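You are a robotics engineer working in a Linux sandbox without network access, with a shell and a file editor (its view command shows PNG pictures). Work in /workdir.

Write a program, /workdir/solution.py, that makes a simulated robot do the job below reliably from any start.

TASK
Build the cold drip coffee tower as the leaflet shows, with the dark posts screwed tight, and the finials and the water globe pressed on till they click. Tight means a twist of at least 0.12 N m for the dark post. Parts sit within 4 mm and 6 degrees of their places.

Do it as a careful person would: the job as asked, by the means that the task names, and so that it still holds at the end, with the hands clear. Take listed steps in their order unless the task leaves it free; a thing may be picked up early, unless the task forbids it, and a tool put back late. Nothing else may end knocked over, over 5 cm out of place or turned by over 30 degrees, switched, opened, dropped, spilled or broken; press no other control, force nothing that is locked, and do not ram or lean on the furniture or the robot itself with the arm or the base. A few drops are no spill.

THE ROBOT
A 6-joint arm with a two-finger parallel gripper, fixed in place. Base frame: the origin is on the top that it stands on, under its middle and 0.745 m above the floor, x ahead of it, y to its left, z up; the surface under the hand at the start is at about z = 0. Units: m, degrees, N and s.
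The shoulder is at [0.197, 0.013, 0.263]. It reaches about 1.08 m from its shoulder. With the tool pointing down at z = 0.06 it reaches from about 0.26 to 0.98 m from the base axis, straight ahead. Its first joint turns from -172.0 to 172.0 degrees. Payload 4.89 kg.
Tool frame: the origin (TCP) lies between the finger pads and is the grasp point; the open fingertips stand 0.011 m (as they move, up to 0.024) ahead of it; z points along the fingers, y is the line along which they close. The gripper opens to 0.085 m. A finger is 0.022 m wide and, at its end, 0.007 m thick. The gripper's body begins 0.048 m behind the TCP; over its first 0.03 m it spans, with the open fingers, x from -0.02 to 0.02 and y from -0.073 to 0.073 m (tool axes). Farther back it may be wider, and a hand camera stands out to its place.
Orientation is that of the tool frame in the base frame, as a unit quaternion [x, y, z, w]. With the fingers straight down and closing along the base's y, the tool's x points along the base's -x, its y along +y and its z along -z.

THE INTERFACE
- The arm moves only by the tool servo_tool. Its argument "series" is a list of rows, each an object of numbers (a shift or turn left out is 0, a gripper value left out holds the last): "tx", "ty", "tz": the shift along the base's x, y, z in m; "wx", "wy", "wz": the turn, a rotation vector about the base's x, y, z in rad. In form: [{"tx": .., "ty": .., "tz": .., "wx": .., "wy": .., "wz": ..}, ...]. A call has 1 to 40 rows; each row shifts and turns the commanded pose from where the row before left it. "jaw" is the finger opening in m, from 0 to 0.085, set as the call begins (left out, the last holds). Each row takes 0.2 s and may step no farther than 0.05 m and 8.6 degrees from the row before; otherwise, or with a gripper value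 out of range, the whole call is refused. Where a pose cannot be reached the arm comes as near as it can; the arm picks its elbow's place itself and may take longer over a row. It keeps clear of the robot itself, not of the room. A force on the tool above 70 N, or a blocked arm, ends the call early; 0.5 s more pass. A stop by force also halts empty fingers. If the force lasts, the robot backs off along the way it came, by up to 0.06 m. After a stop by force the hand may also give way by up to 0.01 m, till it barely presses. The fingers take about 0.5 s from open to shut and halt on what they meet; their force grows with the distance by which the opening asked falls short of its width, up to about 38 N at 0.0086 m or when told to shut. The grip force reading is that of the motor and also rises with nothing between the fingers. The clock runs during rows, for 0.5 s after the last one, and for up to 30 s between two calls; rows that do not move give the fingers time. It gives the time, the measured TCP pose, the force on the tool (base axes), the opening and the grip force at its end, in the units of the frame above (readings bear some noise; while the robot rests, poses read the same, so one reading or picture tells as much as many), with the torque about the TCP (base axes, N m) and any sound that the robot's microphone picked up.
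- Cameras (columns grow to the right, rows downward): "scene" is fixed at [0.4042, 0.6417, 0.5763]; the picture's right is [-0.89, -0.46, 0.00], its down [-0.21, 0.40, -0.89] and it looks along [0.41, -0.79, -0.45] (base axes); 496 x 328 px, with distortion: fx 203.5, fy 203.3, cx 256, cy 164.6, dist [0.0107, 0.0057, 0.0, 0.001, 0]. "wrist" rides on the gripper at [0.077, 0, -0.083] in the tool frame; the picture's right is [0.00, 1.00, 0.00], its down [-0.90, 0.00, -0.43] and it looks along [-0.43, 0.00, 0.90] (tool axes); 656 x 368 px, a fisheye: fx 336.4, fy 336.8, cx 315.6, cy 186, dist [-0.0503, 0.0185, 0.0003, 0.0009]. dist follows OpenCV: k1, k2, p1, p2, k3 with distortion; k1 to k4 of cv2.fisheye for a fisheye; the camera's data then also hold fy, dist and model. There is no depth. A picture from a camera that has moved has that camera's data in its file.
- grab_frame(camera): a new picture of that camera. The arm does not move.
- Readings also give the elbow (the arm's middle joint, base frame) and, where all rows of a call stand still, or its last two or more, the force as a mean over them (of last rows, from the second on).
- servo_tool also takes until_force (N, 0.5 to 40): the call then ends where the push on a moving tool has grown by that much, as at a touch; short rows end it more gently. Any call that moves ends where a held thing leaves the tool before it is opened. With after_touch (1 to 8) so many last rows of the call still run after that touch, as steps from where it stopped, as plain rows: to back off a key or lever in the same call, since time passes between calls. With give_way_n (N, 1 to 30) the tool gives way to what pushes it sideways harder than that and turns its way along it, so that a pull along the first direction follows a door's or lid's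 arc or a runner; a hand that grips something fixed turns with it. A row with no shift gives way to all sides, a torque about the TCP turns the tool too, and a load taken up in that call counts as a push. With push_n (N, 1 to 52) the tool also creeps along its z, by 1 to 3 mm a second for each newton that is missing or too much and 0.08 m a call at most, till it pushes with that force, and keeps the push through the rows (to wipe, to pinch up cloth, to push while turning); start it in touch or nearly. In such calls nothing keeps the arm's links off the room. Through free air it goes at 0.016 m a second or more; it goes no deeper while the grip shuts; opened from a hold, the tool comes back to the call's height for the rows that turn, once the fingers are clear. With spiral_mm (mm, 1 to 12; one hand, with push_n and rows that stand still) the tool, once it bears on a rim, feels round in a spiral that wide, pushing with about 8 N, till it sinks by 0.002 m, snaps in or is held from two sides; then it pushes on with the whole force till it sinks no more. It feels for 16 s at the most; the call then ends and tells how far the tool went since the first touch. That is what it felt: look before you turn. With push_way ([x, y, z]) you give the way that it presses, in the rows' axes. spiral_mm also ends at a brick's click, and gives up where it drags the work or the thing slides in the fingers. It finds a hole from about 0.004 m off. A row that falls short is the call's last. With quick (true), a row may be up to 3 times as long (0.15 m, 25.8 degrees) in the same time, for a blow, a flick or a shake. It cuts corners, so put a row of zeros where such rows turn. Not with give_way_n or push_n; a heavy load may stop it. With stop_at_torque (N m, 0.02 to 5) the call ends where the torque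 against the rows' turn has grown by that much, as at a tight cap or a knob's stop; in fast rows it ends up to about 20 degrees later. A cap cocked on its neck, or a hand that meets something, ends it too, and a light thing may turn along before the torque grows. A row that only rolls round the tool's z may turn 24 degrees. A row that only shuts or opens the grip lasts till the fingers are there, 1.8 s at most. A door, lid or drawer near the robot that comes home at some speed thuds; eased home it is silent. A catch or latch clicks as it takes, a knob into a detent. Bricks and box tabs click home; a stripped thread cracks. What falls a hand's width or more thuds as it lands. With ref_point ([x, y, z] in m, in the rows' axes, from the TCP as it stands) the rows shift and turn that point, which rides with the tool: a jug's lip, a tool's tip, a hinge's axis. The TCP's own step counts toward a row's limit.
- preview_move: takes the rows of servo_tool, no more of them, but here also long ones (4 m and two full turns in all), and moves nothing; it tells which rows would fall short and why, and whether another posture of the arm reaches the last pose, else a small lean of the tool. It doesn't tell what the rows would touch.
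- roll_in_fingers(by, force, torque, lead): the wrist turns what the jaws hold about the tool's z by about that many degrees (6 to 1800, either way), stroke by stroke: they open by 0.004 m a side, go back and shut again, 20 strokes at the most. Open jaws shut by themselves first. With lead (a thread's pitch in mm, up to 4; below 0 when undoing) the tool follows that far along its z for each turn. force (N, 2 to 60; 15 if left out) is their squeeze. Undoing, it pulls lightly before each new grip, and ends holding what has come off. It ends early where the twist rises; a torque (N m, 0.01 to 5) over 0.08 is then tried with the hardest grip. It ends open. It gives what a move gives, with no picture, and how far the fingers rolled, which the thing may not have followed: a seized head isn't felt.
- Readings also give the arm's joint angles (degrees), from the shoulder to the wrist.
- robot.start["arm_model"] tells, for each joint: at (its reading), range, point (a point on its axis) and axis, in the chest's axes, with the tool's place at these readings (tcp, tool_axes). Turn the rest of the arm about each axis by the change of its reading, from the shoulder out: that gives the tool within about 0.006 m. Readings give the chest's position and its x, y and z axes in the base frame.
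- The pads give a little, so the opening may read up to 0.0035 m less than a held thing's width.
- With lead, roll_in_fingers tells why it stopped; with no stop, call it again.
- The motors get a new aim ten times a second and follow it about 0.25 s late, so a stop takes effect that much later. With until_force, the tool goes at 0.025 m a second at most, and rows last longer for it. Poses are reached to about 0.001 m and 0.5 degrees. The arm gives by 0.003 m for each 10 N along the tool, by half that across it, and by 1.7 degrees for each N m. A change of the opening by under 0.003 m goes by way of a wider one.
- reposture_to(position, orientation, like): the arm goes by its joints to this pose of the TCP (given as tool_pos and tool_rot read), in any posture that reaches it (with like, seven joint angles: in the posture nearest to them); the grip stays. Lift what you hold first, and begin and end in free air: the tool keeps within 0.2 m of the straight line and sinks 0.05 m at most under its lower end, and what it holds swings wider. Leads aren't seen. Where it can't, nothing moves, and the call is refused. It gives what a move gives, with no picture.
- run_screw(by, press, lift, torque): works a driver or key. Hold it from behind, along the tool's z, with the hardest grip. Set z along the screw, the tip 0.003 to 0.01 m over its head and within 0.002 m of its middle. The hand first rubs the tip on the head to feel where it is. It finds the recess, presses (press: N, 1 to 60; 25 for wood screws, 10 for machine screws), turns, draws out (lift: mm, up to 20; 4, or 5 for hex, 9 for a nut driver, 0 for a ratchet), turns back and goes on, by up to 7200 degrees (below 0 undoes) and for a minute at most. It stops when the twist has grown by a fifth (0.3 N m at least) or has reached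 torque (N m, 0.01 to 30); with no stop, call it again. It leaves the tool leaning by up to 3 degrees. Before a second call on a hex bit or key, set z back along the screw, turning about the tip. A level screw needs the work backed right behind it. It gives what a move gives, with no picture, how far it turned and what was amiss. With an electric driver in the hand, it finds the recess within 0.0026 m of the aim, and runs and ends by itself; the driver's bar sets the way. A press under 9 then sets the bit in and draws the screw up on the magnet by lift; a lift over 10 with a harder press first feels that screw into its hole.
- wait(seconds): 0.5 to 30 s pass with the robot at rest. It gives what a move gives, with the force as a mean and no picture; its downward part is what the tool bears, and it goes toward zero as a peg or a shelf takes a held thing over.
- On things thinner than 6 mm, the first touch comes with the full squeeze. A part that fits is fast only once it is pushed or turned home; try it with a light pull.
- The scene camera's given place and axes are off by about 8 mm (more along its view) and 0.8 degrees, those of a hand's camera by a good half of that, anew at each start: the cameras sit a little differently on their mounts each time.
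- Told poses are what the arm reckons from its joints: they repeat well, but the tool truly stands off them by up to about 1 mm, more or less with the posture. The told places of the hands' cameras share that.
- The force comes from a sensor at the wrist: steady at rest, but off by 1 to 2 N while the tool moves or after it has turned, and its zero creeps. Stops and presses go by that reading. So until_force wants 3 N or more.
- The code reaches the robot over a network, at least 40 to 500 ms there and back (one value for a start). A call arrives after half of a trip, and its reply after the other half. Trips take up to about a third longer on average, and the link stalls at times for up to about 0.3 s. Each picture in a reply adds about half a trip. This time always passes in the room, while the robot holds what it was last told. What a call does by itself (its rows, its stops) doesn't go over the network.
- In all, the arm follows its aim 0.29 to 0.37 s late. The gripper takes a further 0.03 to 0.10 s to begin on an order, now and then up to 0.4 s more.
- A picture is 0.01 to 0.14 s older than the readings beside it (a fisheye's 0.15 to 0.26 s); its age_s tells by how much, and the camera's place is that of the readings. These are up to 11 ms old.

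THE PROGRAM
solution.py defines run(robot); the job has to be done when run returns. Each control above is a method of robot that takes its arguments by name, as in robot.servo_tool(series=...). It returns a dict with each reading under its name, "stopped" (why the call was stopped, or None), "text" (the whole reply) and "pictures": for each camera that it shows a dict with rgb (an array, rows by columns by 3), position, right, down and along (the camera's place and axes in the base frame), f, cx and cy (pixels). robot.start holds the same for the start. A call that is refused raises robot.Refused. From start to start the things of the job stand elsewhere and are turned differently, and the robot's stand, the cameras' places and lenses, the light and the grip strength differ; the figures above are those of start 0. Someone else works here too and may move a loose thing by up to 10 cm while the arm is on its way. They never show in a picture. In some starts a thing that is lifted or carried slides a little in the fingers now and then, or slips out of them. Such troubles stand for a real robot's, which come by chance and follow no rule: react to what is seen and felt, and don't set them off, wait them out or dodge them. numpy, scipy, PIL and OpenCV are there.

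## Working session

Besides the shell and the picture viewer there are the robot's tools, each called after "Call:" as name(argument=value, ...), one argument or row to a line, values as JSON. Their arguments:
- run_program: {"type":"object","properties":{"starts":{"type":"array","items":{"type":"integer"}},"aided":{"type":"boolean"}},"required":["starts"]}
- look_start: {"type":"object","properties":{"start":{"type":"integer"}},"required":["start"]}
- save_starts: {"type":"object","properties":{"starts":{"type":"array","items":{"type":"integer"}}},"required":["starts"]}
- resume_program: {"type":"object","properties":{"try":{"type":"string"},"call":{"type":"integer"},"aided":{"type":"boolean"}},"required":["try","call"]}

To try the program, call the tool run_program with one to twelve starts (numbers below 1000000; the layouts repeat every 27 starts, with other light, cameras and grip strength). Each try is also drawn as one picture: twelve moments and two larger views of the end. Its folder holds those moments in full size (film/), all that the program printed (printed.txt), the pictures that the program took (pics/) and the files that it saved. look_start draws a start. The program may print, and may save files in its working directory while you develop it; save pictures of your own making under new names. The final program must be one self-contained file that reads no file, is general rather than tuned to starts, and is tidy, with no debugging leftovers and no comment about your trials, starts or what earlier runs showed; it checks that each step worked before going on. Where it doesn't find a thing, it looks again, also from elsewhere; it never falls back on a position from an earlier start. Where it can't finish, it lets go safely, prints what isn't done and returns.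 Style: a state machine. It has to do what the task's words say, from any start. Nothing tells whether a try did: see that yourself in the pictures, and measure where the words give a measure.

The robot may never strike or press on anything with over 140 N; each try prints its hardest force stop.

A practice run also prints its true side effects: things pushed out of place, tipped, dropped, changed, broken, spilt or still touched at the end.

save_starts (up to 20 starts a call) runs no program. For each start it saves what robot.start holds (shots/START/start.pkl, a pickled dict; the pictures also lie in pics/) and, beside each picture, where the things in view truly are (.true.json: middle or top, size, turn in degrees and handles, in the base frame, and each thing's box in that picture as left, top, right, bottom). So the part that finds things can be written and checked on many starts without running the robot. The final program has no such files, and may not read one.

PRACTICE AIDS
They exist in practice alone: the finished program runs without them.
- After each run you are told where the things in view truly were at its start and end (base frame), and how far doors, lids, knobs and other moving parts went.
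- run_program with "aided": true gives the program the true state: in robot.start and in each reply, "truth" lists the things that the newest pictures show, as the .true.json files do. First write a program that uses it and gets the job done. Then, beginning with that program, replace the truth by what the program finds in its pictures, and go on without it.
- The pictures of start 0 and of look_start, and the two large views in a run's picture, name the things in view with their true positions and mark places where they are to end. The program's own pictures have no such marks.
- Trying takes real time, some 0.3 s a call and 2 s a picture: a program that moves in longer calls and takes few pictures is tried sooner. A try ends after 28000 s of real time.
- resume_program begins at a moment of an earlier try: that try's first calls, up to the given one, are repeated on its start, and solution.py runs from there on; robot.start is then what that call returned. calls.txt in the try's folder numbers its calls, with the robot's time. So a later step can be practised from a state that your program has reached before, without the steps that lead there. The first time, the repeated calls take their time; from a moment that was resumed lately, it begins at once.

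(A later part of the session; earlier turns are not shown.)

```bash
cd /workdir; wc -l src/*.py; cat src/f_job.py
```

```text
   351 src/a_geometry.py
   285 src/b_vision.py
   269 src/c_finding.py
   697 src/d_planning.py
    95 src/e_arm.py
   453 src/f_job.py
   121 src/x_debug.py
  2271 total


# ---------------------------------------------------------------- the job

class State(Enum):
    SURVEY = auto()
    CALIBRATE = auto()
    CHART = auto()
    INSPECT = auto()
    CHOOSE = auto()
    APPROACH = auto()
    PUSH = auto()
    DRAG = auto()
    GRASP = auto()
    CARRY = auto()
    PARK = auto()
    SET_DOWN = auto()
    AIM = auto()
    INSERT = auto()
    SCREW = auto()
    RELEASE = auto()
    CHECK = auto()
    RECOVER = auto()
    LEAVE = auto()
    DONE = auto()


def survey_poses(attempt):
    """Poses along the table; each attempt has others."""
    across, height, yaw, tilt = [(0.39, 0.37, -135, -10), (0.3, 0.37, -45, -15), (0.5, 0.33, -100, -10)][attempt % 3]
    return [Pose(on_table(along, across) + height * UP, attitude(yaw, tilt))
            for along in (0.14, 0.29, 0.44, 0.59, 0.74)]


def calibration_poses(base):
    return [Pose(base.pose.p - polar(yaw, back) + height * UP, attitude(yaw, tilt)) for yaw, tilt, height, back in
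            ((-160, 0, 0.2, 0), (-115, 22, 0.2, 0.06), (-70, 0, 0.17, -0.01), (10, 0, 0.29, 0.02), (70, 0, 0.19, 0))]


class TowerJob:
    """The state machine: each state is a method that returns the next state."""
    MOST_SETBACKS = 30
    MOST_LOOKS = 5
    TIGHT = 0.2
    # The sideways offsets at which a part is tried on its seat, with a fresh aim before each round.
    ROUNDS = [[np.zeros(3), *polar(np.arange(first, 360, step), radius * MM)]
              for radius, first, step in ((1.0, 30, 60), (1.7, 0, 40), (2.6, 15, 30))]

    def __init__(self, robot):
        self.arm = Arm(robot)
        self.world = World()
        self.lowest = 0.3
        self.views = []
        self.site = None
        self.inspected = []
        self.looks_in_vain = 0
        self.setbacks = 0
        self.transfer = None
        self.stand = None
        self.load = None
        self.round = 0
        self.may_doubt = True

    def run(self):
        """Runs the states; a setback, a refused call or any other fault leads to recovery."""
        state = State.SURVEY
        while state is not State.DONE:
            try:
                state = getattr(self, state.name.lower())()
            except Exception as trouble:
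                print(f'{state.name}: {trouble}')
                self.note(trouble)
                state = State.DONE if state is State.LEAVE else State.RECOVER
        if self.world.done < len(STEPS):
            print('Not done:', ', '.join(kind for kind, _ in STEPS[self.world.done:]))
        else:
            print('The tower is built.')

    # ---- helpers

    @property
    def part(self):
        return PARTS[self.transfer.thing.kind]

    @property
    def hopeless(self):
        return self.setbacks > self.MOST_SETBACKS or self.looks_in_vain > self.MOST_LOOKS

    @property
    def grip(self):
        return Grasp(self.load.pose.inverse(), self.transfer.grasp.width)

    def note(self, trouble):
        self.setbacks += 1
        if getattr(trouble, 'thing', None):
            self.site = trouble.thing.middle * [1, 1, 0]
            self.world.unsure.append(trouble.thing)
        if getattr(trouble, 'snag', None):
            self.world.snags.append(trouble.snag)

    def held(self, tool):
        return self.load.at(tool @ self.load.pose)

    def body(self):
        return Body(self.world.things(), self.world.snags, self.arm.width, self.load)

    def travel(self, goal):
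        route = self.body().route(self.arm.aim, goal, self.lowest)
        if route is None:
            raise Setback('there is no clear way')
        for pose in route:
            try:
                self.arm.go(pose, 0.03 if self.load else 0.04)
            finally:
                self.check_grip()

    def rise(self):
        self.arm.go(self.body().column(self.arm.aim)[:5][-1])

    def reach_down(self):
        thing = self.transfer.thing
        self.arm.go(self.stand.shifted((hover_height(thing.kind) - 0.012) * UP))
        if self.arm.feel(self.stand, 6, 0.005) > 0.002:
            raise Setback(f'the fingers met something on their way to the {thing.kind}', thing, self.stand)

    def check_grip(self):
        if self.load and self.arm.width < self.transfer.grasp.width - 0.005:
            lost, self.load = self.held(self.arm.pose), None
            raise Setback(f'the {lost.kind} is not in the fingers', lost)

    def check_table(self, view):
        """Calls for a survey, once for each step, where a loose part has left its place."""
        gone = self.world.gone(view, [self.held(view.tool)] if self.load else []) if self.may_doubt else []
        if gone:
            self.may_doubt = False
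            raise Setback(f'the {gone[0].kind} is no longer where it was', gone[0])

    def sight(self, thing, view):
        """Corrects a loose part's pose by a view from close by, unless it is hidden; returns that correction."""
        near, far = (locate(thing, [view], self.world.things(), spread) for spread in (2.5, 8))
        found = far if far.score > near.score + 0.15 else near
        if found.points and found.score < (PARTS[thing.kind].shows if self.may_doubt else Part.shows):
            self.may_doubt = False
            raise Setback(f'the {thing.kind} is not seen as it was', thing, view.tool)
        thing.pose = found.motion @ thing.pose
        return found.motion

    def look_from(self, poses):
        """A view from each pose, or from above it where things are in the way."""
        views = []
        for pose in poses:
            column = [pose.shifted(rise * UP) for rise in (0, 0.03, 0.06, 0.1)]
            clear = np.flatnonzero(self.body().clearance(column, floor=self.lowest) > 0.015)
            if len(clear):
                self.travel(column[clear[0]])
                views.append(self.arm.look())
                if self.load:
                    views[-1].mask(thing_balls(self.held(views[-1].tool))[:, :3])
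        return views

    def worth_a_look(self, site):
        return len(self.inspected) < 4 and all(np.linalg.norm(site - seen) > 0.06 for seen in self.inspected)

    def not_found(self, what):
        self.looks_in_vain += 1
        print(f'Not found: {what}')
        return State.RECOVER

    # ---- states

    def survey(self):
        """Takes pictures all along the table."""
        if not self.load and self.arm.width < 0.08:
            self.arm.set_jaw(0.085)
        posts_about = any('post' in kind for kind, _ in STEPS[self.world.done:])
        self.lowest = max(self.lowest, 0.15 if posts_about else Body.CRUISE)
        self.views, self.inspected = self.look_from(survey_poses(self.looks_in_vain)), []
        return State.CHART if self.world.leaflet else State.CALIBRATE

    def calibrate(self):
        """Measures the camera's mount, and the base with its studs, from close by."""
        chart = Chart(self.views)
        leaflet = chart.leaflet()
        base = max(chart.upright('base', 1, []), key=lambda thing: thing.score, default=None)
        if leaflet is None or base is None or base.score < 0.5:
            return self.not_found('the base and the leaflet')
        self.world.others, self.lowest = [leaflet], 0.13
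        close = self.look_from(calibration_poses(base))
        if len(close) < 3:
            self.lowest = 0.3
            return self.not_found('room for a close look at the base')
        self.arm.correction = measure_mount(self.views + close, base)
        for view in self.views + close:
            view.correct(self.arm.correction)
        if not self.world.find_tower(Chart(self.views + close)):
            return self.not_found('the studs of the base')
        self.world.leaflet = Chart(self.views).leaflet() or leaflet
        self.world.others = [self.world.leaflet]
        return State.CHART

    def chart(self):
        """Finds everything in the survey's pictures."""
        if not self.world.review(self.views):
            return self.not_found('the base')
        self.world.search(self.views, self.world.unsure[:], self.load, self.site)
        if self.load:
            self.lowest = 0.0
            return State.CARRY
        return State.INSPECT

    def inspect(self):
        """Looks closely at what is unsure, and for what is missing; failing that, from elsewhere."""
        missing = self.world.missing(None)
        sites = [thing.middle for thing in self.world.unsure] + [self.site] * bool(missing and self.site is not None)
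        site = next(filter(self.worth_a_look, sites), None)
        if site is not None:
            self.inspected.append(site)
            views = self.look_from(self.world.close_up_poses(site, self.body(), self.lowest))
            doubted = [thing for thing in self.world.unsure if np.linalg.norm(thing.middle - site) < 0.09]
            self.world.search(self.views + views, doubted, None, self.site)
            return State.INSPECT
        self.world.unsure = []
        if missing and self.looks_in_vain < 2:
            return self.not_found(', '.join(missing))
        if self.site is None:
            self.site = self.world.base.middle
        self.lowest = 0.0
        return State.CHOOSE

    def choose(self):
        """Settles which part is moved next, and how."""
        if self.world.done == len(STEPS) or self.hopeless:
            return State.LEAVE
        if self.world.unsure:
            return State.SURVEY
        if self.looks_in_vain > 2:
            self.world.clutter.height, self.world.snags = 0.035, []
        self.transfer = self.world.next_transfer()
        if self.transfer is None:
            return self.not_found(f'the {STEPS[self.world.done][0]}, or a way to grip it')
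        self.looks_in_vain = self.round = 0
        self.setbacks += self.transfer.spot is not None
        return State.APPROACH

    def approach(self):
        """Brings the open hand above the part, and measures its place from there."""
        thing, grasp = self.transfer.thing, self.transfer.grasp
        self.stand = self.world.pick_stand(thing, grasp, self.world.things(thing)).tool
        self.arm.set_jaw(grasp.opening)
        self.travel(self.stand.shifted(hover_height(thing.kind) * UP))
        view = self.arm.look()
        motion = self.sight(thing, view)
        self.check_table(view)
        if np.linalg.norm(motion(self.stand.p) - self.stand.p) > 0.008:
            return State.CHOOSE
        self.stand = motion @ self.stand
        if not self.transfer.strokes:
            return State.GRASP
        self.world.nudges.append((thing.middle, unit(self.transfer.strokes[0]), grasp.presses))
        return State.DRAG if grasp.presses else State.PUSH

    def push(self):
        """Moves a lying part a little way in front of the fingertips."""
        thing, stroke = self.transfer.thing, self.transfer.strokes[0]
        self.reach_down()
        self.arm.feel(self.stand.shifted(stroke), 6)
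        self.arm.go(self.arm.aim.shifted(-0.003 * unit(stroke)))
        thing.pose = self.transfer.spot
        self.arm.go(self.arm.aim.shifted(hover_height(thing.kind) * UP), 0.02)
        return State.CHECK

    def drag(self):
        """Moves a lying part a little way under the fingertips."""
        thing, above = self.transfer.thing, self.stand.shifted(0.01 * UP)
        for stroke in self.transfer.strokes:
            self.arm.settle(above)
            if self.arm.feel(self.stand.shifted(-0.005 * UP), 3) > 0.011:
                raise Setback(f'the fingers met something on their way to the {thing.kind}', thing, self.stand)
            self.arm.wipe(stroke, 4)
            self.arm.go(above.shifted(stroke), 0.003)
        thing.pose = self.transfer.spot
        self.arm.go(self.arm.aim.shifted((hover_height(thing.kind) - 0.01) * UP))
        return State.CHECK

    def grasp(self):
        """Closes the fingers on the part, and measures how it sits in them."""
        thing, grasp = self.transfer.thing, self.transfer.grasp
        self.reach_down()
        self.arm.set_jaw(0)
        view = self.arm.look()
        pivot = view.tool((0, 0, fingertip_advance(grasp.width)))
        spread = 2 if grasp.skew else 1
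        turning = {'rz': spread} if thing.shape.symmetry or thing.lying else {}
        leaning_over = {'ry': 0.6} if 'post' in thing.kind else {}
        twists = freedoms(turn('z', view.tool.yaw), x=spread, y=spread, **turning, **leaning_over)
        guesses = [thing.at(thing.pose.twisted(np.r_[0, 0, 0, 0, 0, np.radians(angle)], pivot))
                   for angle in np.linspace(0, grasp.skew, 1 + abs(grasp.skew) // 6)]
        found, guess = max(((fit([guess], [view], twists, self.world.things(thing), pivot), guess)
                            for guess in guesses), key=lambda trial: trial[0].score)
        if abs(self.arm.width - grasp.width) > 0.004 or found.points and found.score < World.ABSENT:
            self.arm.set_jaw(grasp.opening)
            raise Setback(f'the fingers did not close on the {thing.kind} as they should', thing, self.stand)
        self.load = thing.at(view.tool.inverse() @ found.motion @ guess.pose)
        self.world.loose.remove(thing)
        self.arm.sounds.clear()
        return State.CARRY

    def carry(self):
        """Takes the part to a little above its seat, or above its spot on the table."""
        things = self.world.things()
        if self.transfer.spot:
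            stand, gap = self.world.pick_stand(self.load.at(self.transfer.spot), self.grip, things), 0
        else:
            stand, gap = self.world.seat_stand(self.world.done, self.grip, things), self.part.entry * MM
        if stand is None:
            print(f'There is no room to put the {self.load.kind} where it was to go')
            self.setbacks += 1
            return State.RECOVER if self.hopeless else State.PARK
        self.stand = stand.tool
        self.travel(self.stand.shifted((gap + World.LOOK_GAP) * UP))
        return State.SET_DOWN if self.transfer.spot else State.AIM

    def park(self):
        """Finds a spot on the table for the held part, to grip it anew from there."""
        spot = self.world.parking(self.held(self.arm.pose), self.grip)
        if spot is None:
            raise Setback(f'there is no room for the {self.load.kind} on the table')
        self.transfer.spot = spot
        return State.CARRY

    def set_down(self):
        """Lowers the part till it bears on the table."""
        view = self.arm.look()
        self.check_table(view)
        spot = self.transfer.spot = self.stand @ self.load.pose
        self.load = follow_load(self.load, view, self.round > 0)
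        self.stand = spot @ self.load.pose.inverse()
        self.arm.go(self.stand.shifted(World.LOOK_GAP * UP))
        if self.arm.feel(self.stand.shifted(-0.005 * UP), 4) > 0.02:
            raise Setback(f'something is in the way of the {self.load.kind}')
        self.check_grip()
        return State.RELEASE

    def aim(self):
        """Measures both the part and its seat in one picture."""
        view = self.arm.look()
        self.check_grip()
        self.load = follow_load(self.load, view, self.round > 0)
        seat = self.world.find_seat(view, self.held(view.tool))
        if seat is None:
            raise Setback('the tower is not where it was')
        yaw, symmetry = self.held(view.tool).pose.yaw, self.load.shape.symmetry
        spare = wrap(yaw - seat.yaw, symmetry) if symmetry else 0
        self.stand = standing(seat.p, yaw - spare) @ self.load.pose.inverse()
        return State.INSERT

    def insert(self):
        """Tries the part gently on its seat and round it, till it goes down all the way or clicks."""
        entry, clicks = self.part.entry * MM, self.part.joint == 'clicks'
        for offset in self.ROUNDS[self.round]:
            home = self.stand.shifted(offset)
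            self.arm.settle(home.shifted((entry + 0.003) * UP))
            short = self.arm.feel(home.shifted(-0.005 * UP), 5) - 0.005
            if -0.003 < short < entry - 0.0025 and (short > 0.0015 or clicks):
                short = self.arm.feel(home.shifted(-0.012 * UP), 18 if clicks else 10) - 0.012
            self.check_grip()
            if ('snap' in self.arm.sounds) if clicks else (abs(short) < 0.003):
                return State.SCREW if self.part.joint == 'screws' else State.RELEASE
            self.arm.go(home.shifted((entry + 0.003) * UP), 0.01)
            if short < 0:
                break
        self.arm.go(self.stand.shifted((entry + World.LOOK_GAP) * UP), 0.01)
        self.round += 1
        if self.round < len(self.ROUNDS):
            return State.AIM
        print(f'The {self.load.kind} does not go in')
        self.setbacks += 3
        return State.PARK

    def screw(self):
        """Turns the post till it is tight; one that jams early is undone and set on anew."""
        load, self.load, turned = self.load, None, 0
        for _ in range(3):
            tight, rolled = self.arm.screw(1800, self.TIGHT)
            turned += rolled
            if tight and turned > 540:
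                return State.RELEASE
            if tight:
                self.arm.screw(-turned - 360, 2 * self.TIGHT)
                break
        self.arm.set_jaw(0)
        self.load = load
        raise Setback('the post does not get tight as it should')

    def release(self):
        """Opens the fingers a little, and draws them off upward."""
        thing = self.transfer.thing
        cramped = self.part.drop and not self.transfer.spot
        if cramped:
            self.arm.go(self.arm.aim.shifted(self.part.drop * MM * UP), 0.004)
        if self.load:
            thing.pose, self.load = self.held(self.arm.pose).pose, None
            self.arm.set_jaw(self.arm.width + (0.005 if cramped else 0.012))
        if self.transfer.spot:
            thing.pose = self.transfer.spot.shifted((thing.pose.p - self.transfer.spot.p) * [1, 1, 0])
            self.world.loose.append(thing)
        else:
            self.world.done += 1
            self.may_doubt, self.world.snags = True, []
        self.arm.go(self.arm.aim.shifted(0.02 * UP), 0.008)
        self.arm.go(self.arm.aim.shifted((hover_height(thing.kind) - 0.02) * UP), 0.02)
        return State.CHECK

    def check(self):
        """Looks whether the part has stayed where it was put."""
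        thing, view = self.transfer.thing, self.arm.look()
        if self.transfer.spot:
            self.sight(thing, view)
        elif not (self.world.follow_tower([view]) and self.world.top_shows([view])):
            seat = self.world.seat(self.world.done - 1)
            views = self.look_from(self.world.close_up_poses(seat.middle, self.body(), self.lowest))
            if not self.world.follow_tower(views, 3):
                raise Setback('the tower is not where it was')
            done = self.world.done
            while self.world.done and not self.world.top_shows(views):
                self.world.done -= 1
            if self.world.done < done:
                raise Setback(f'the {STEPS[self.world.done][0]} is not in its seat', seat)
        self.check_table(view)
        return State.CHOOSE

    def recover(self):
        """Backs off upward, to look afresh or else to give up with an empty hand."""
        if self.setbacks > self.MOST_SETBACKS + 5:
            return State.LEAVE
        self.check_grip()
        self.rise()
        if not self.hopeless:
            return State.SURVEY
        return State.PARK if self.load else State.LEAVE

    def leave(self):
        """Takes the hand clear; what it still holds is first lowered onto whatever is below."""
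        if self.load:
            self.arm.feel(self.arm.aim.shifted(-self.held(self.arm.aim).pose.p[2] * UP), 4, 0.005)
            self.arm.set_jaw(self.arm.width + 0.012)
            self.load = None
        self.rise()
        return State.DONE


def run(robot):
    TowerJob(robot).run()
```

```bash
cd /workdir; cat src/d_planning.py
```

```text
# ---------------------------------------------------------------- keeping clear

SHOULDER = np.array([0.06, 0.0, 0.263])
UPPER_ARM, FOREARM = 0.425, 0.392
PEDESTAL = Thing('pedestal', standing(SHOULDER * [1, 1, 0]))


def attitude(yaw, tilt=0.0):
    """The tool's axes with the fingers down, then tilted forward along the yaw."""
    return turn('ZY', [yaw, -tilt]) @ np.diag([-1.0, 1.0, -1.0])


def posture(places, axes):
    """For tool poses: the centres of balls along the arm, the last joint's angle, and the reach to spare."""
    wrist3 = places - 0.242 * axes[:, :, 2]
    radius = np.hypot(*(wrist3 - SHOULDER)[:, :2].T)
    swing = heading(wrist3 - SHOULDER) - np.degrees(np.arcsin(np.minimum(0.134 / radius, 1)))
    left = polar(swing + 90)
    onward = unit(np.cross(axes[:, :, 2], left))
    span = wrist3 - 0.1 * onward - 0.134 * left - SHOULDER
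    length = np.linalg.norm(span, axis=1, keepdims=True)
    along = (UPPER_ARM ** 2 - FOREARM ** 2 + length ** 2) / (2 * length)
    elbow = along * unit(span) + np.sqrt(np.maximum(UPPER_ARM ** 2 - along ** 2, 0)) * np.cross(unit(span), left)
    balls = [share * elbow + 0.138 * left for share in np.linspace(0.5, 1, 5)]
    balls += [elbow + side * left for side in (0.027, 0.08)]
    balls += [elbow + share * (span - elbow) + 0.007 * left for share in np.linspace(0.1, 1, 9)]
    balls += [span + side * left for side in (-0.013, 0.05, 0.09, 0.134)]
    balls += [span + 0.134 * left + share * onward for share in (0.05, 0.11)]
    roll = np.degrees(np.arctan2((axes[:, :, 1] * onward).sum(1), -(axes[:, :, 0] * onward).sum(1)))
    spare = np.min([0.815 - length[:, 0], length[:, 0] - 0.162, (174 - np.abs(roll)) * MM,
                    (span * polar(swing)).sum(1) - 0.122, 0.9 - np.abs((axes[:, :, 2] * left).sum(1))], axis=0)
    return SHOULDER + np.stack(balls, 1), roll, spare


ARM_RADII = np.r_[[0.07] * 7, [0.055] * 15]
PALM = MM * np.array([(0, 0, -72, 27), (0, 0, -110, 49), (0, 0, -155, 49), (0, 0, -200, 52), (0, 0, -260, 55),
                      (85, 0, -100, 45)])


def hand_balls(width):
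    """Balls (x, y, z, radius) round the fingers' ends, and round the rest of the hand and its camera."""
    pad, tip = width / 2 / MM, fingertip_advance(width) / MM
    ends = [(x, pad + 3.5, tip - back, 6.5) for x in (-7, 0, 7) for back in (4, 12, 20)]
    ends += [(x, pad + 8, tip - 28, 11) for x in (-5, 5)]
    rest = [(x, y, z, radius) for x in (-7, 7) for y, z, radius in
            ((pad + 16, tip - 48, 19), (pad / 2 + 32, tip / 2 - 67, 21), (48, -87, 25))]
    ends, rest = (MM * np.vstack([balls, np.multiply(balls, [1, -1, 1, 1])]) for balls in (ends, rest))
    return ends, np.vstack([rest, PALM])


def thing_balls(thing):
    """Balls that together cover a thing."""
    across = np.arange(-6, 7) * 0.014
    levels = np.linspace(0.004, thing.shape.height - 0.004, 1 + int(thing.shape.height / 0.014))
    points = thing.pose(list(itertools.product(across, across, levels)))
    depths = -thing.distance(points)
    points = points[(depths > -0.002) & (depths < 0.016)]
    return np.c_[points, np.full(len(points), 0.012)]


class Body:
    """The robot, with an opening and perhaps a load (in the tool's axes), among things.

    It also keeps away from snags, the poses at which it has met something unforeseen.
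    """
    FAR = 0.04
    CRUISE = 0.09

    def __init__(self, things, snags, width, load=None):
        self.things, self.snags = things, snags
        ends, rest = hand_balls(width)
        self.balls = np.vstack([ends, rest, *([thing_balls(load)] if load else [])])
        self.ends, self.hand = len(ends), len(ends) + len(rest)

    def clearance(self, poses, touching=None, floor=0.0, reserve=0.008):
        """The room round the robot at each pose, below zero where it can't be with some reach in reserve.

        With a list of things that are being worked at, the load isn't counted, nor are the
        fingers' ends against these things and the table.
        """
        places, axes = np.array([pose.p for pose in poses]), np.array([pose.R for pose in poses])
        links, _, spare = posture(places, axes)
        balls = self.balls if touching is None else self.balls[:self.hand]
        centres = np.concatenate([places[:, None] + balls[:, :3] @ axes.transpose(0, 2, 1), links], 1)
        radii = np.broadcast_to(np.r_[balls[:, 3], ARM_RADII], centres.shape[:2])
        gaps = centres[..., 2] - radii
        gaps[:, :len(balls)] -= floor
        if touching is not None:
            gaps[:, :self.ends] = self.FAR
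        for thing in [PEDESTAL, Mounting(), *self.things]:
            near = np.linalg.norm(centres - thing.middle, axis=2) < thing.extent + radii + self.FAR
            near[:, :self.ends] &= thing not in (touching or ())
            near[:, len(balls):] &= thing is not PEDESTAL
            if near.any():
                gaps[near] = np.minimum(gaps[near], thing.distance(centres[near]) - radii[near])
        room = np.minimum(gaps.min(1), self.FAR)
        for snag in self.snags:
            apart = np.linalg.norm(places - snag.p, axis=1) + 0.07 * np.linalg.norm(axes - snag.R, axis=(1, 2))
            room = np.minimum(room, apart - 0.015)
        return np.where(spare > reserve, room, -1.0)

    def column(self, foot):
        """Poses straight above this one, as far up as the robot can go."""
        poses = [foot.shifted(rise * UP) for rise in (0, 0.02, 0.04, 0.06, 0.09, 0.12, 0.15, 0.19, 0.24, 0.3)]
        room = self.clearance(poses, (), reserve=0.002)
        blocked = np.flatnonzero(room[1:] < max(min(room[0], 0), -0.5) - 0.003)
        return poses[:blocked[0] + 1] if len(blocked) else poses

    def route(self, start, goal, lowest):
        """Poses to go through: up from the start, across, and down to the goal; None if there is no way.

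        Where it can, it goes across above the lowest height, and high enough to clear any loose part.
        """
        ups, downs = self.column(start), self.column(goal)
        poses = ups + downs + stations(start, goal)
        places = np.array([pose.p for pose in poses])
        turns = np.array([Rotation.from_matrix(pose.R).as_quat() for pose in poses])
        lengths = (np.linalg.norm(places[:, None] - places, axis=2) + 0.04
                   + 0.1 * np.arccos(np.minimum(np.abs(turns @ turns.T), 1)))
        upright = np.zeros(lengths.shape, bool)
        upright[0, :len(ups)] = upright[len(ups):len(ups) + len(downs), len(ups)] = True
        for floor, margin in ((max(lowest, self.CRUISE), 0.02), (lowest, 0.02), (lowest, 0.008),
                              (lowest / 3, 0.008), (0.0, 0.008), (0.0, 0.0)):
            room = np.r_[margin, self.clearance(poses[1:], floor=floor, reserve=0.002)]
            links = np.where(np.outer(room >= margin, room >= margin) | upright, lengths, 0)
            sure = upright.copy()
            for _ in range(400):
                before = dijkstra(links, indices=0, return_predecessors=True)[1]
                path = [len(ups)]
                while path[0] > 0:
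                    path.insert(0, before[path[0]])
                if path[0] < 0:
                    break
                doubtful = [leg for leg in zip(path, path[1:]) if not sure[leg]]
                if not doubtful:
                    return [poses[index] for index in path[1:]]
                a, b = max(doubtful, key=lambda leg: lengths[leg])
                if self.clearance(between(poses[a], poses[b], 0.015, 6), floor=floor, reserve=0.002).min() >= margin:
                    sure[a, b] = sure[b, a] = True
                else:
                    links[a, b] = links[b, a] = 0
        return None


def between(start, goal, step, degrees):
    """Poses at even steps from after the start up to the goal."""
    twist = start.twist_to(goal)
    count = int(max(np.linalg.norm(twist[:3]) / step, np.degrees(np.linalg.norm(twist[3:])) / degrees)) + 1
    return [start.twisted(twist * (index + 1) / count, start.p) for index in range(count)]


def stations(start, goal, count=80):
    """Poses strewn about the way from start to goal, turned the way round that the wrist allows."""
    ends = np.array([start.p, goal.p])
    axes = np.array([start.R, goal.R])
    yaws = heading(axes[:, :, 1]) - 90
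    tilts = np.degrees(np.arctan2(-axes[:, 2, 0], -axes[:, 2, 2]))
    wound = heading(ends - SHOULDER) - posture(ends, axes)[1]
    yaws = wound + wrap(yaws - wound)
    chance = np.random.default_rng(0)
    poses = []
    for wild, share in itertools.product((False, True), np.linspace(0, 1, count)):
        weights = np.array([1 - share, share])
        aside = chance.normal(0, 0.13 if wild else 0.06, 3) * [1, 1, 0] + chance.uniform(0, 0.28) * UP
        yaw, tilt = weights @ yaws + wild * chance.normal(0, 25), weights @ tilts * (1 - wild * chance.random())
        poses.append(Pose(weights @ ends + aside, attitude(yaw, tilt)))
    return poses


# ---------------------------------------------------------------- the parts and their places

@dataclass
class Part:
    """How a kind of part is gripped and where it sits (mm)."""
    width: float        # between the fingers
    low: float          # the fingertips stay so far above its foot
    band: float         # the height of the middle of what they grip
    seat: float         # the height of its foot in the tower
    entry: float        # how deep it goes onto or into its mate
    mate: str
    joint: str = 'rests'
    outer: bool = False
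    rests: float = 0    # the lean at which it is laid down, if it has a good one
    shows: float = 0.3  # its outline fits at least so well from close by
    drop: float = 0     # it is let go so far above its seat, as the fingers have no room to open lower down


PARTS = {
    'dark post': Part(22, 64, 83, 28, 7, 'studs', 'screws', outer=True, rests=90),
    'carafe': Part(44, 59.5, 68, 24, 5, 'base'),
    'ring plate': Part(68, 1.8, 6, 116, 26, 'dark post'),
    'glass': Part(51, 47, 60, 118, 8, 'ring plate'),
    'filter': Part(10, 37, 42, 130, 58, 'glass', drop=7),
    'dish': Part(54, 7, 12, 181, 7, 'glass'),
    'pale post': Part(18.5, 76, 94, 126, 16, 'dark post', outer=True, rests=90),
    'valve plate': Part(68, 1.8, 6, 230, 20, 'pale post'),
    'finial': Part(17.5, 2, 8, 240.5, 10, 'pale post', 'clicks', outer=True, rests=90, shows=0.7),
    'valve': Part(28, 30, 34.5, 210, 30, 'valve plate', rests=68, shows=0.5),
    'globe': Part(52, 65, 72, 249, 13, 'valve plate', 'clicks'),
    'lid': Part(17.5, 18.5, 24, 322, 7, 'globe'),
}

# The leaflet's steps: a kind of part, and its pose on the base.
STEPS = [(kind, standing(polar(corner, POST_CIRCLE * part.outer) * MM + part.seat * MM * UP))
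         for kind, part in PARTS.items() for corner in CORNERS[:3 if part.outer else 1]]


@dataclass
class Grasp:
    hand: Pose          # the tool in the part's axes
    width: float
    cost: float = 0.0
    skew: int = 0       # the closing fingers turn the part by so many degrees
    spare: float = 0.022
    presses: bool = False   # the shut fingertips bear down on the part

    @property
    def opening(self):
        return min(self.width + self.spare + abs(self.skew) * 0.7 * MM, 0.079)


def upright_grasps(kind, to_mount):
    part = PARTS[kind]

    def grasp(spot, yaw, tilt, width, cost, skew=0):
        axes = attitude(yaw + skew, tilt)
        tip = (part.low + 11 * abs(np.sin(np.radians(tilt)))) * MM
        band = max(part.band * MM, tip + 0.002)
        ahead = (band - tip) / np.cos(np.radians(tilt)) - fingertip_advance(width * MM)
        place = np.array([spot * MM, 0, band]) + ahead * axes[:, 2]
        return Grasp(Pose(place, axes), width * MM, cost + abs(tilt) / 16 + 0.05 * (tilt < 0) + abs(skew) / 10, skew)

    if 'plate' in kind:
        found = [grasp(9, 0, 0, part.width, 0), grasp(9, 180, 0, part.width, 0.3)]
        if not to_mount:
            found += [grasp(spot, yaw, tilt, 26, 0.5 + spot / 100) for spot in (44, 54, 62)
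                      for yaw in (0, 180) for tilt in range(-42, 43, 6)]
            found += [grasp(58, yaw, tilt if yaw else -tilt, 26, 1, skew)
                      for yaw in (0, 180) for skew in (-24, -12, 12, 24) for tilt in (24, 30, 36)]
    else:
        most = 56 if not to_mount else 0 if part.joint == 'screws' else 16 if kind == 'valve' else 24
        found = [grasp(0, 0, tilt, part.width, 0) for tilt in range(-min(most, 24), most + 1, 8)]
    return found


def lying_grasps(thing, purpose):
    """The hand comes aslant, so that the fingertips clear both what the part lies on and its foot."""
    part, down, post = PARTS[thing.kind], -thing.pose.R[2], 'post' in thing.kind
    if purpose == 'mount' and thing.kind in ('dark post', 'filter'):
        return
    least, most = {'mount': (-46, 46), 'stand': (-80, 48), 'lay': (-135, 135)}[purpose]
    lowest = {'mount': 0, 'stand': part.low - 14, 'lay': part.band - 8}[purpose] * (post or thing.kind == 'glass')
    twists = [(0, 0)]
    if purpose == 'lay':
        twists += [(roll, 0) for roll in (-10, 10, -20, 20)] + [(0, skew) for skew in (-12, 12, -24, 24) if not post]
    ways = itertools.product(range(-66, 37, 6), (1, -1), twists,
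                             np.linspace(0, lowest, 1 + int(lowest / 15)), (1.2, 3.5)[:1 + post])
    for tilt, side, (roll, skew), lower, gap in ways:
        slant, spare = tilt + side * thing.pose.lean, 8 if purpose == 'lay' else 14
        axes, middle = turn('z', roll) @ attitude(90 - 90 * side, slant), (part.band - lower) * UP
        tip = middle + 6 * axes[:, 2]
        tip[2] = max(tip[2], part.low - lower - 12 * (thing.kind == 'filter') + 11 * abs(axes[2, 0]))
        corner = np.abs(down @ axes[:, :2]) @ [11, (part.width + spare) / 2 + 7]
        tip -= down * max((tip - middle) @ down + corner + gap - part.width / 2, 0)
        hand = Pose(tip * MM - fingertip_advance(part.width * MM) * axes[:, 2], axes)
        hand = hand.twisted(np.r_[0, 0, 0, -np.radians(skew) * down], middle * MM)
        if least < slant < most and (roll == 0 or abs(tilt) < 20 and (tip - middle) @ axes[:, 2] > 1):
            cost = abs(slant) / 25 * (purpose != 'lay') + (tilt / 70) ** 2 + abs(roll) / 20 + abs(skew) / 24
            if (thing.distance(thing.pose(hand(PALM[:2, :3]))) > PALM[:2, 3]).all():
                yield Grasp(hand, part.width * MM, cost + lower / 50, skew, spare * MM)


# How the hand may lean, about two level axes, to nudge a part; the most upright first.
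LEANS = sorted(itertools.product(range(-36, 37, 12), range(-45, 46, 15)), key=np.linalg.norm)


def top_touches(thing, offset):
    """Shut fingertips on top of a lying part, set off so far to its left."""
    skin = thing.pose(thing.shape.edges[:, :3])
    top = skin[skin[:, 2] > skin[:, 2].max() - MM].mean(0)
    radius = top[2] - thing.pose(thing.pose.local(top) * UP)[2]
    for lean, yaw in itertools.product(LEANS, (90, -90)):
        axes = turn('ZXY', [thing.pose.yaw, *lean]) @ attitude(yaw)
        aside = offset - radius * np.sin(np.radians(lean[0]))
< truncated lines 287-456 >
...eview(self, views):
        """Follows what still shows, and makes the other parts unsure; returns whether the tower was found."""
        if not self.follow_tower(views, 3) and not self.find_tower(Chart(views)):
            return False
        for thing in self.loose:
            again = locate(thing, views, self.things(), 2)
            if again.score > self.ABSENT + 0.08 or not again.points:
                thing.pose = again.motion @ thing.pose
            else:
                self.unsure.append(thing)
        self.unsure = [thing for thing in self.loose if thing in self.unsure]
        return True

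    def missing(self, load):
        """The kinds of the things that are still needed, but aren't known."""
        kinds = [kind for kind, _ in STEPS[self.done:]] + ['rack']
        for thing in self.loose + self.others + [load] * bool(load):
            if thing.kind in kinds:
                kinds.remove(thing.kind)
        return kinds

    def search(self, views, doubted, load, site):
        """Looks for the doubted parts anew, for all that is missing, and for whatever else is about.

        With the site of a mishap, parts may also have tumbled, and those found anew count as unsure.
        As a load may hide a doubted part, none is given up while there is one.
        """
        chart = Chart(views)
        self.loose = [thing for thing in self.loose if thing not in doubted]
        self.others = [thing for thing in self.others if thing is not self.clutter]
        wanted = self.missing(load) + ['block'] * all(thing.kind != 'block' for thing in self.others)
        large = [kind for kind in wanted if SHAPES[kind].symmetry or kind == 'block']
        for kinds in (large, [kind for kind in wanted if kind not in large]):
            for thing in chart.choose(kinds, self.things(), doubted, site, self.first_clutter):
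                (self.loose if thing.kind in PARTS else self.others).append(thing)
                self.unsure += [thing] * (site is not None and thing.kind in MARKS)
        for thing in doubted if load else ():
            self.loose += [thing] * (thing.kind in self.missing(load))
        self.unsure = [thing for thing in self.loose if thing in self.unsure]
        self.follow_rack()
        self.ground, self.clutter = chart.ground(self.things())
        self.others.append(self.clutter)
        if site is None:
            self.first_clutter = self.clutter

    def close_up_poses(self, site, body, lowest):
        """Up to four poses, far apart, from which the camera has a clear view of a site."""
        axes = [attitude(yaw, tilt) for yaw in range(0, 360, 30) for tilt in (-15, 0, 12)]
        poses = [Pose(site - R @ CAMERA_MOUNT((0, 0, back)), R) for R in axes for back in (0.24, 0.31)]
        eyes = np.array([pose(CAMERA_MOUNT.p) for pose in poses])
        merits = -np.linalg.norm(eyes - site, axis=1) - 0.1 * hidden(site, poses, self.tower() + [self.leaflet])
        merits[body.clearance(poses, floor=lowest) <= 0.015] = -np.inf
        apart, chosen = np.full(len(poses), 0.15), []
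        while len(chosen) < 4 and np.isfinite(merits.max()):
            best = np.argmax(merits + 2 * apart)
            chosen.append(poses[best])
            apart = np.minimum(apart, np.linalg.norm(eyes - eyes[best], axis=1))
            merits[apart < 0.04] = -np.inf
        return sorted(chosen, key=lambda pose: wrap(pose.yaw - heading(pose.p - SHOULDER)))

    def pick_stand(self, thing, grasp, things):
        body = Body(things, self.snags, grasp.opening)
        screens = [other for other in things if grasp.width and other.kind not in SEE_THROUGH
                   and np.linalg.norm(other.middle - thing.middle) < other.extent + 0.1]
        return best_stand(thing, grasp, body, hover_height(thing.kind), things if grasp.presses else (), screens)

    def seat_stand(self, step, grasp, things):
        seat = self.seat(step)
        part = PARTS[seat.kind]
        mates = [thing for thing in things if thing.distance(thing_balls(seat)[:, :3]).min() < 0.006]
        rise = max(part.entry * MM + self.LOOK_GAP, hover_height(seat.kind))
        return best_stand(seat, grasp, Body(things, self.snags, grasp.width + 0.012), rise, mates)

    def mounting(self, thing, step, things):
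        """The best way to take a part from where it is to its seat, or None."""
        best = None
        for grasp in grasps(thing, 'mount'):
            if best and best.merit > 2 - grasp.cost:
                break
            pick = self.pick_stand(thing, grasp, things)
            place = pick and self.seat_stand(step, grasp, things)
            if place and (best is None or pick.merit + place.merit - grasp.cost > best.merit):
                best = Transfer(thing, grasp, pick.merit + place.merit - grasp.cost)
        return best

    def free_spots(self, thing, lying=False):
        """Poses on the table where a part would have room, upright or on its side, the handiest first."""
        cells = np.array(list(itertools.product(np.arange(0.24, 0.9, 0.015), np.arange(-0.5, 0.45, 0.015), [0])))
        cells = cells[(np.abs(np.linalg.norm(cells - PEDESTAL.pose.p, axis=1) - 0.6) < 0.26)
                      & (Chart.at(self.ground, cells) > 0.025)]
        lean = lying * (PARTS[thing.kind].rests or (thing.pose.lean if thing.lying else 90))
        balls = np.array([(x, y, z, radius) for x, y, radius, bottom, top in thing.shape.hull
                          for z in np.linspace(bottom, top, 3 if lying else 1)])
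        spots = []
        for yaw in range(0, 360, 45) if lying else range(0, thing.shape.symmetry or 1, 20):
            rest = leaning((0, 0, 0), yaw, lean)
            rest = rest.shifted(-lying * rest(thing.shape.edges[:, :3])[:, 2].min() * UP)
            points = cells[:, None] + rest(balls[:, :3]) * [1, 1, 0] + 0.008 * UP
            room = np.min([other.distance(points) for other in self.things(thing)], axis=0)
            room = (np.minimum(room, Chart.at(self.ground, points) + 0.01) - balls[:, 3]).min(1)
            way = np.linalg.norm(cells - thing.pose.p, axis=1) + np.linalg.norm(cells - self.base.pose.p, axis=1)
            spots += [(length - 12 * min(gap, 0.05), rest.shifted(cell))
                      for length, gap, cell in zip(way, room, cells) if gap > 0.025]
        chosen = []
        for _, pose in sorted(spots, key=lambda spot: spot[0]):
            if all(np.linalg.norm(pose.p - other.p) > 0.04 or abs(pose.yaw - other.yaw) > 25 for other in chosen):
                chosen.append(pose)
                yield pose

    def picks(self, thing, purpose, things, most=None):
        """The ways to take a part up, the best first."""
        stands = [(self.pick_stand(thing, grasp, things), grasp) for grasp in grasps(thing, purpose)[:most]]
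        ways = [Transfer(thing, grasp, stand.merit - grasp.cost) for stand, grasp in stands if stand]
        return sorted(ways, key=lambda way: -way.merit)

    def shifting(self, thing, step):
        """A way to move a part now to a spot from which it can be mounted in its turn, or None.

        A lying part is laid where it is handier if it can't be stood up at once; so is the valve,
        which hardly stands on its tip.
        """
        now, then = self.things(thing), self.things_at(step, thing)
        purposes = ['stand'] if not thing.lying else ['lay', 'stand'] if thing.kind == 'valve' else ['stand', 'lay']
        for purpose in purposes:
            picks, best = self.picks(thing, purpose, now)[:5], None
            for index, spot in enumerate(self.free_spots(thing, purpose == 'lay') if picks else ()):
                if index >= (50 if best else 250):
                    break
                there = thing.at(spot)
                puts = [(pick, self.pick_stand(there, pick.grasp, now)) for pick in picks]
                puts = [(pick.merit + put.merit, pick.grasp) for pick, put in puts if put]
                later = puts and self.mounting(there, step, then)
                if puts and not later and purpose == 'lay' and thing.kind != 'valve':
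                    later = next(iter(self.picks(there, 'stand', now, 8)), None)
                for merit, grasp in puts if later else ():
                    if best is None or merit + later.merit > best.merit + 0.15:
                        best = Transfer(thing, grasp, merit + later.merit, spot)
            if best:
                return best
        return None

    def may_slide(self, thing, *legs):
        """Whether a part stays on the table, and meets nothing, when it is shifted by these legs in turn."""
        corners = np.cumsum([0 * UP, *legs], axis=0)
        path = thing_balls(thing)[:, :3] + np.linspace(corners[:-1], corners[1:], 9).reshape(-1, 1, 3)
        gaps = np.min([other.distance(path) for other in self.things(thing)], axis=(0, 2))
        return gaps.min() > min(gaps[0] - 0.003, 0.005) and Chart.at(self.ground, path[-1]).min() > 0

    def may_stroke(self, thing, touch, stroke):
        """Whether the arm has room all along a stroke; some to spare if it presses, as it may slide off."""
        stands = (self.pick_stand(thing.at(thing.pose.shifted(share * stroke)), touch, self.things(thing))
                  for share in (0, 1, 0.5))
        return all(stand and stand.merit > (0.25 if touch.presses else -0.1) for stand in stands)

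    def nudge(self, thing, leg, from_top):
        """A way to push a lying part by a leg, or to drag or roll it from on top; None if it was tried in vain."""
        way, left = unit(leg), thing.pose.R[:, 1]
        if any(np.linalg.norm(place - thing.middle) < 0.006 and way @ went > 0.9 and pressed == from_top
               for place, went, pressed in self.nudges):
            return None
        if from_top:
            touches = top_touches(thing, 0.004 * (way @ left))
            strokes = (0.011 * way, 0.022 * way) if abs(way @ left) > 0.5 else (leg,)
            leg = np.mean(strokes, axis=0)
        else:
            touches, strokes = side_touches(thing, way), (leg + 0.008 * way,)
        touch = next((touch for touch in touches if self.may_stroke(thing, touch, strokes[-1])), None)
        return touch and Transfer(thing, touch, 0, thing.pose.shifted(leg), strokes)

    def nudging(self, thing):
        """The first leg of a way to shift a lying part along and aside, till the fingers get round it.

        A short part can also be pushed aslant. Pushing is surer than dragging.
        """
        ways, drags = itertools.product(np.arange(-4, 5) * 0.025, np.arange(-3, 4) * 0.0165), []
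        for along, aside in sorted(ways, key=lambda way: abs(way[0]) + 2 * abs(way[1]))[1:]:
            legs = [polar(thing.pose.yaw, along)] * bool(along) + [aside * thing.pose.R[:, 1]] * bool(aside)
            pushes = legs if 'post' in thing.kind else [sum(legs)]
            may_drag, may_push = self.may_slide(thing, *legs), self.may_slide(thing, *pushes)
            there = thing.at(thing.pose.shifted(sum(legs)))
            if (may_drag or may_push) and self.picks(there, 'lay', self.things(thing)):
                push = may_push and self.nudge(thing, pushes[0], False)
                if push:
                    return push
                drags += legs[:1] if may_drag else []
        return next(filter(None, (self.nudge(thing, leg, True) for leg in drags)), None)

    def drawing_near(self, thing):
        """A way to drag a plate that lies too far off for a grip toward the robot, or None."""
        way = unit((PEDESTAL.pose.p - thing.pose.p) * [1, 1, 0])
        edge = max(thing.pose(polar(CORNERS, POST_CIRCLE * MM) + thing.shape.height * UP), key=way.dot) + 0.006 * way
        for tilt, swing, side, aside in itertools.product((36, 42, 48, 54), (0, -20, 15), (1, -1), (0, -30, 30)):
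            axes = attitude(heading(-way) + swing, tilt) @ turn('z', 90 * side)
            tool = Pose(edge + axes @ (0, 0.007 * side, -fingertip_advance(0)), axes)
            stroke = polar(heading(way) + aside, 0.05)
            touch = Grasp(thing.pose.inverse() @ tool, 0.0, spare=0.0, presses=True)
            if self.may_stroke(thing, touch, stroke) and self.may_slide(thing, stroke):
                return Transfer(thing, touch, 0, thing.pose.shifted(stroke), (stroke,))
        return None

    def freeing(self, thing, last_steps):
        """A way to shift a part that can't be mounted as it is, or else a neighbour that is in its way."""
        near = sorted((other for other in self.loose if other is not thing and other.distance(thing.middle) < 0.12),
                      key=lambda other: other.distance(thing.middle))
        shift, purpose = self.shifting(thing, self.done), 'lay' if thing.lying else 'stand'
        for count in range(1, 0 if shift or self.picks(thing, purpose, self.things(thing)) else len(near) + 1):
            if self.picks(thing, purpose, [other for other in self.things(thing) if other not in near[:count]]):
                shift = self.shifting(near[count - 1], last_steps[near[count - 1].kind])
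                break
        if shift is None and 'plate' in thing.kind:
            return self.drawing_near(thing)
        return self.nudging(thing) if shift is None and thing.lying else shift

    def parking(self, held, grasp):
        """A spot where a held part can be put down, if possible one to mount it from; or None."""
        things = self.things()
        for lying in (False, True)[:1 + (held.kind in MARKS)]:
            spots = [spot for spot in itertools.islice(self.free_spots(held, lying), 30)
                     if self.pick_stand(held.at(spot), grasp, things)]
            handy = (spot for spot in spots if self.mounting(held.at(spot), self.done, things))
            if spots:
                return next(handy, spots[0])
        return None

    def next_transfer(self):
        """First fetches parts that couldn't be mounted from where they are; else sees to the step that is due."""
        last_steps = {kind: step for step, (kind, _) in enumerate(STEPS) if step >= self.done}
        due = STEPS[self.done][0]
        for thing in self.loose:
            step = last_steps[thing.kind]
            then = [other for other in self.things_at(step, thing)
                    if other.kind != thing.kind or other not in self.loose]
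            if thing.kind != due and not self.mounting(thing, step, then):
                out_of_reach = 'plate' in thing.kind and not self.picks(thing, 'stand', [])
                shift = self.drawing_near(thing) if out_of_reach else self.shifting(thing, step)
                if shift:
                    return shift
        ready = [thing for thing in self.loose if thing.kind == due]
        ways = [self.mounting(thing, self.done, self.things(thing)) for thing in ready]
        if any(ways):
            return max(filter(None, ways), key=lambda way: way.merit - np.linalg.norm(way.thing.pose.p))
        return next(filter(None, (self.freeing(thing, last_steps) for thing in ready)), None)
```

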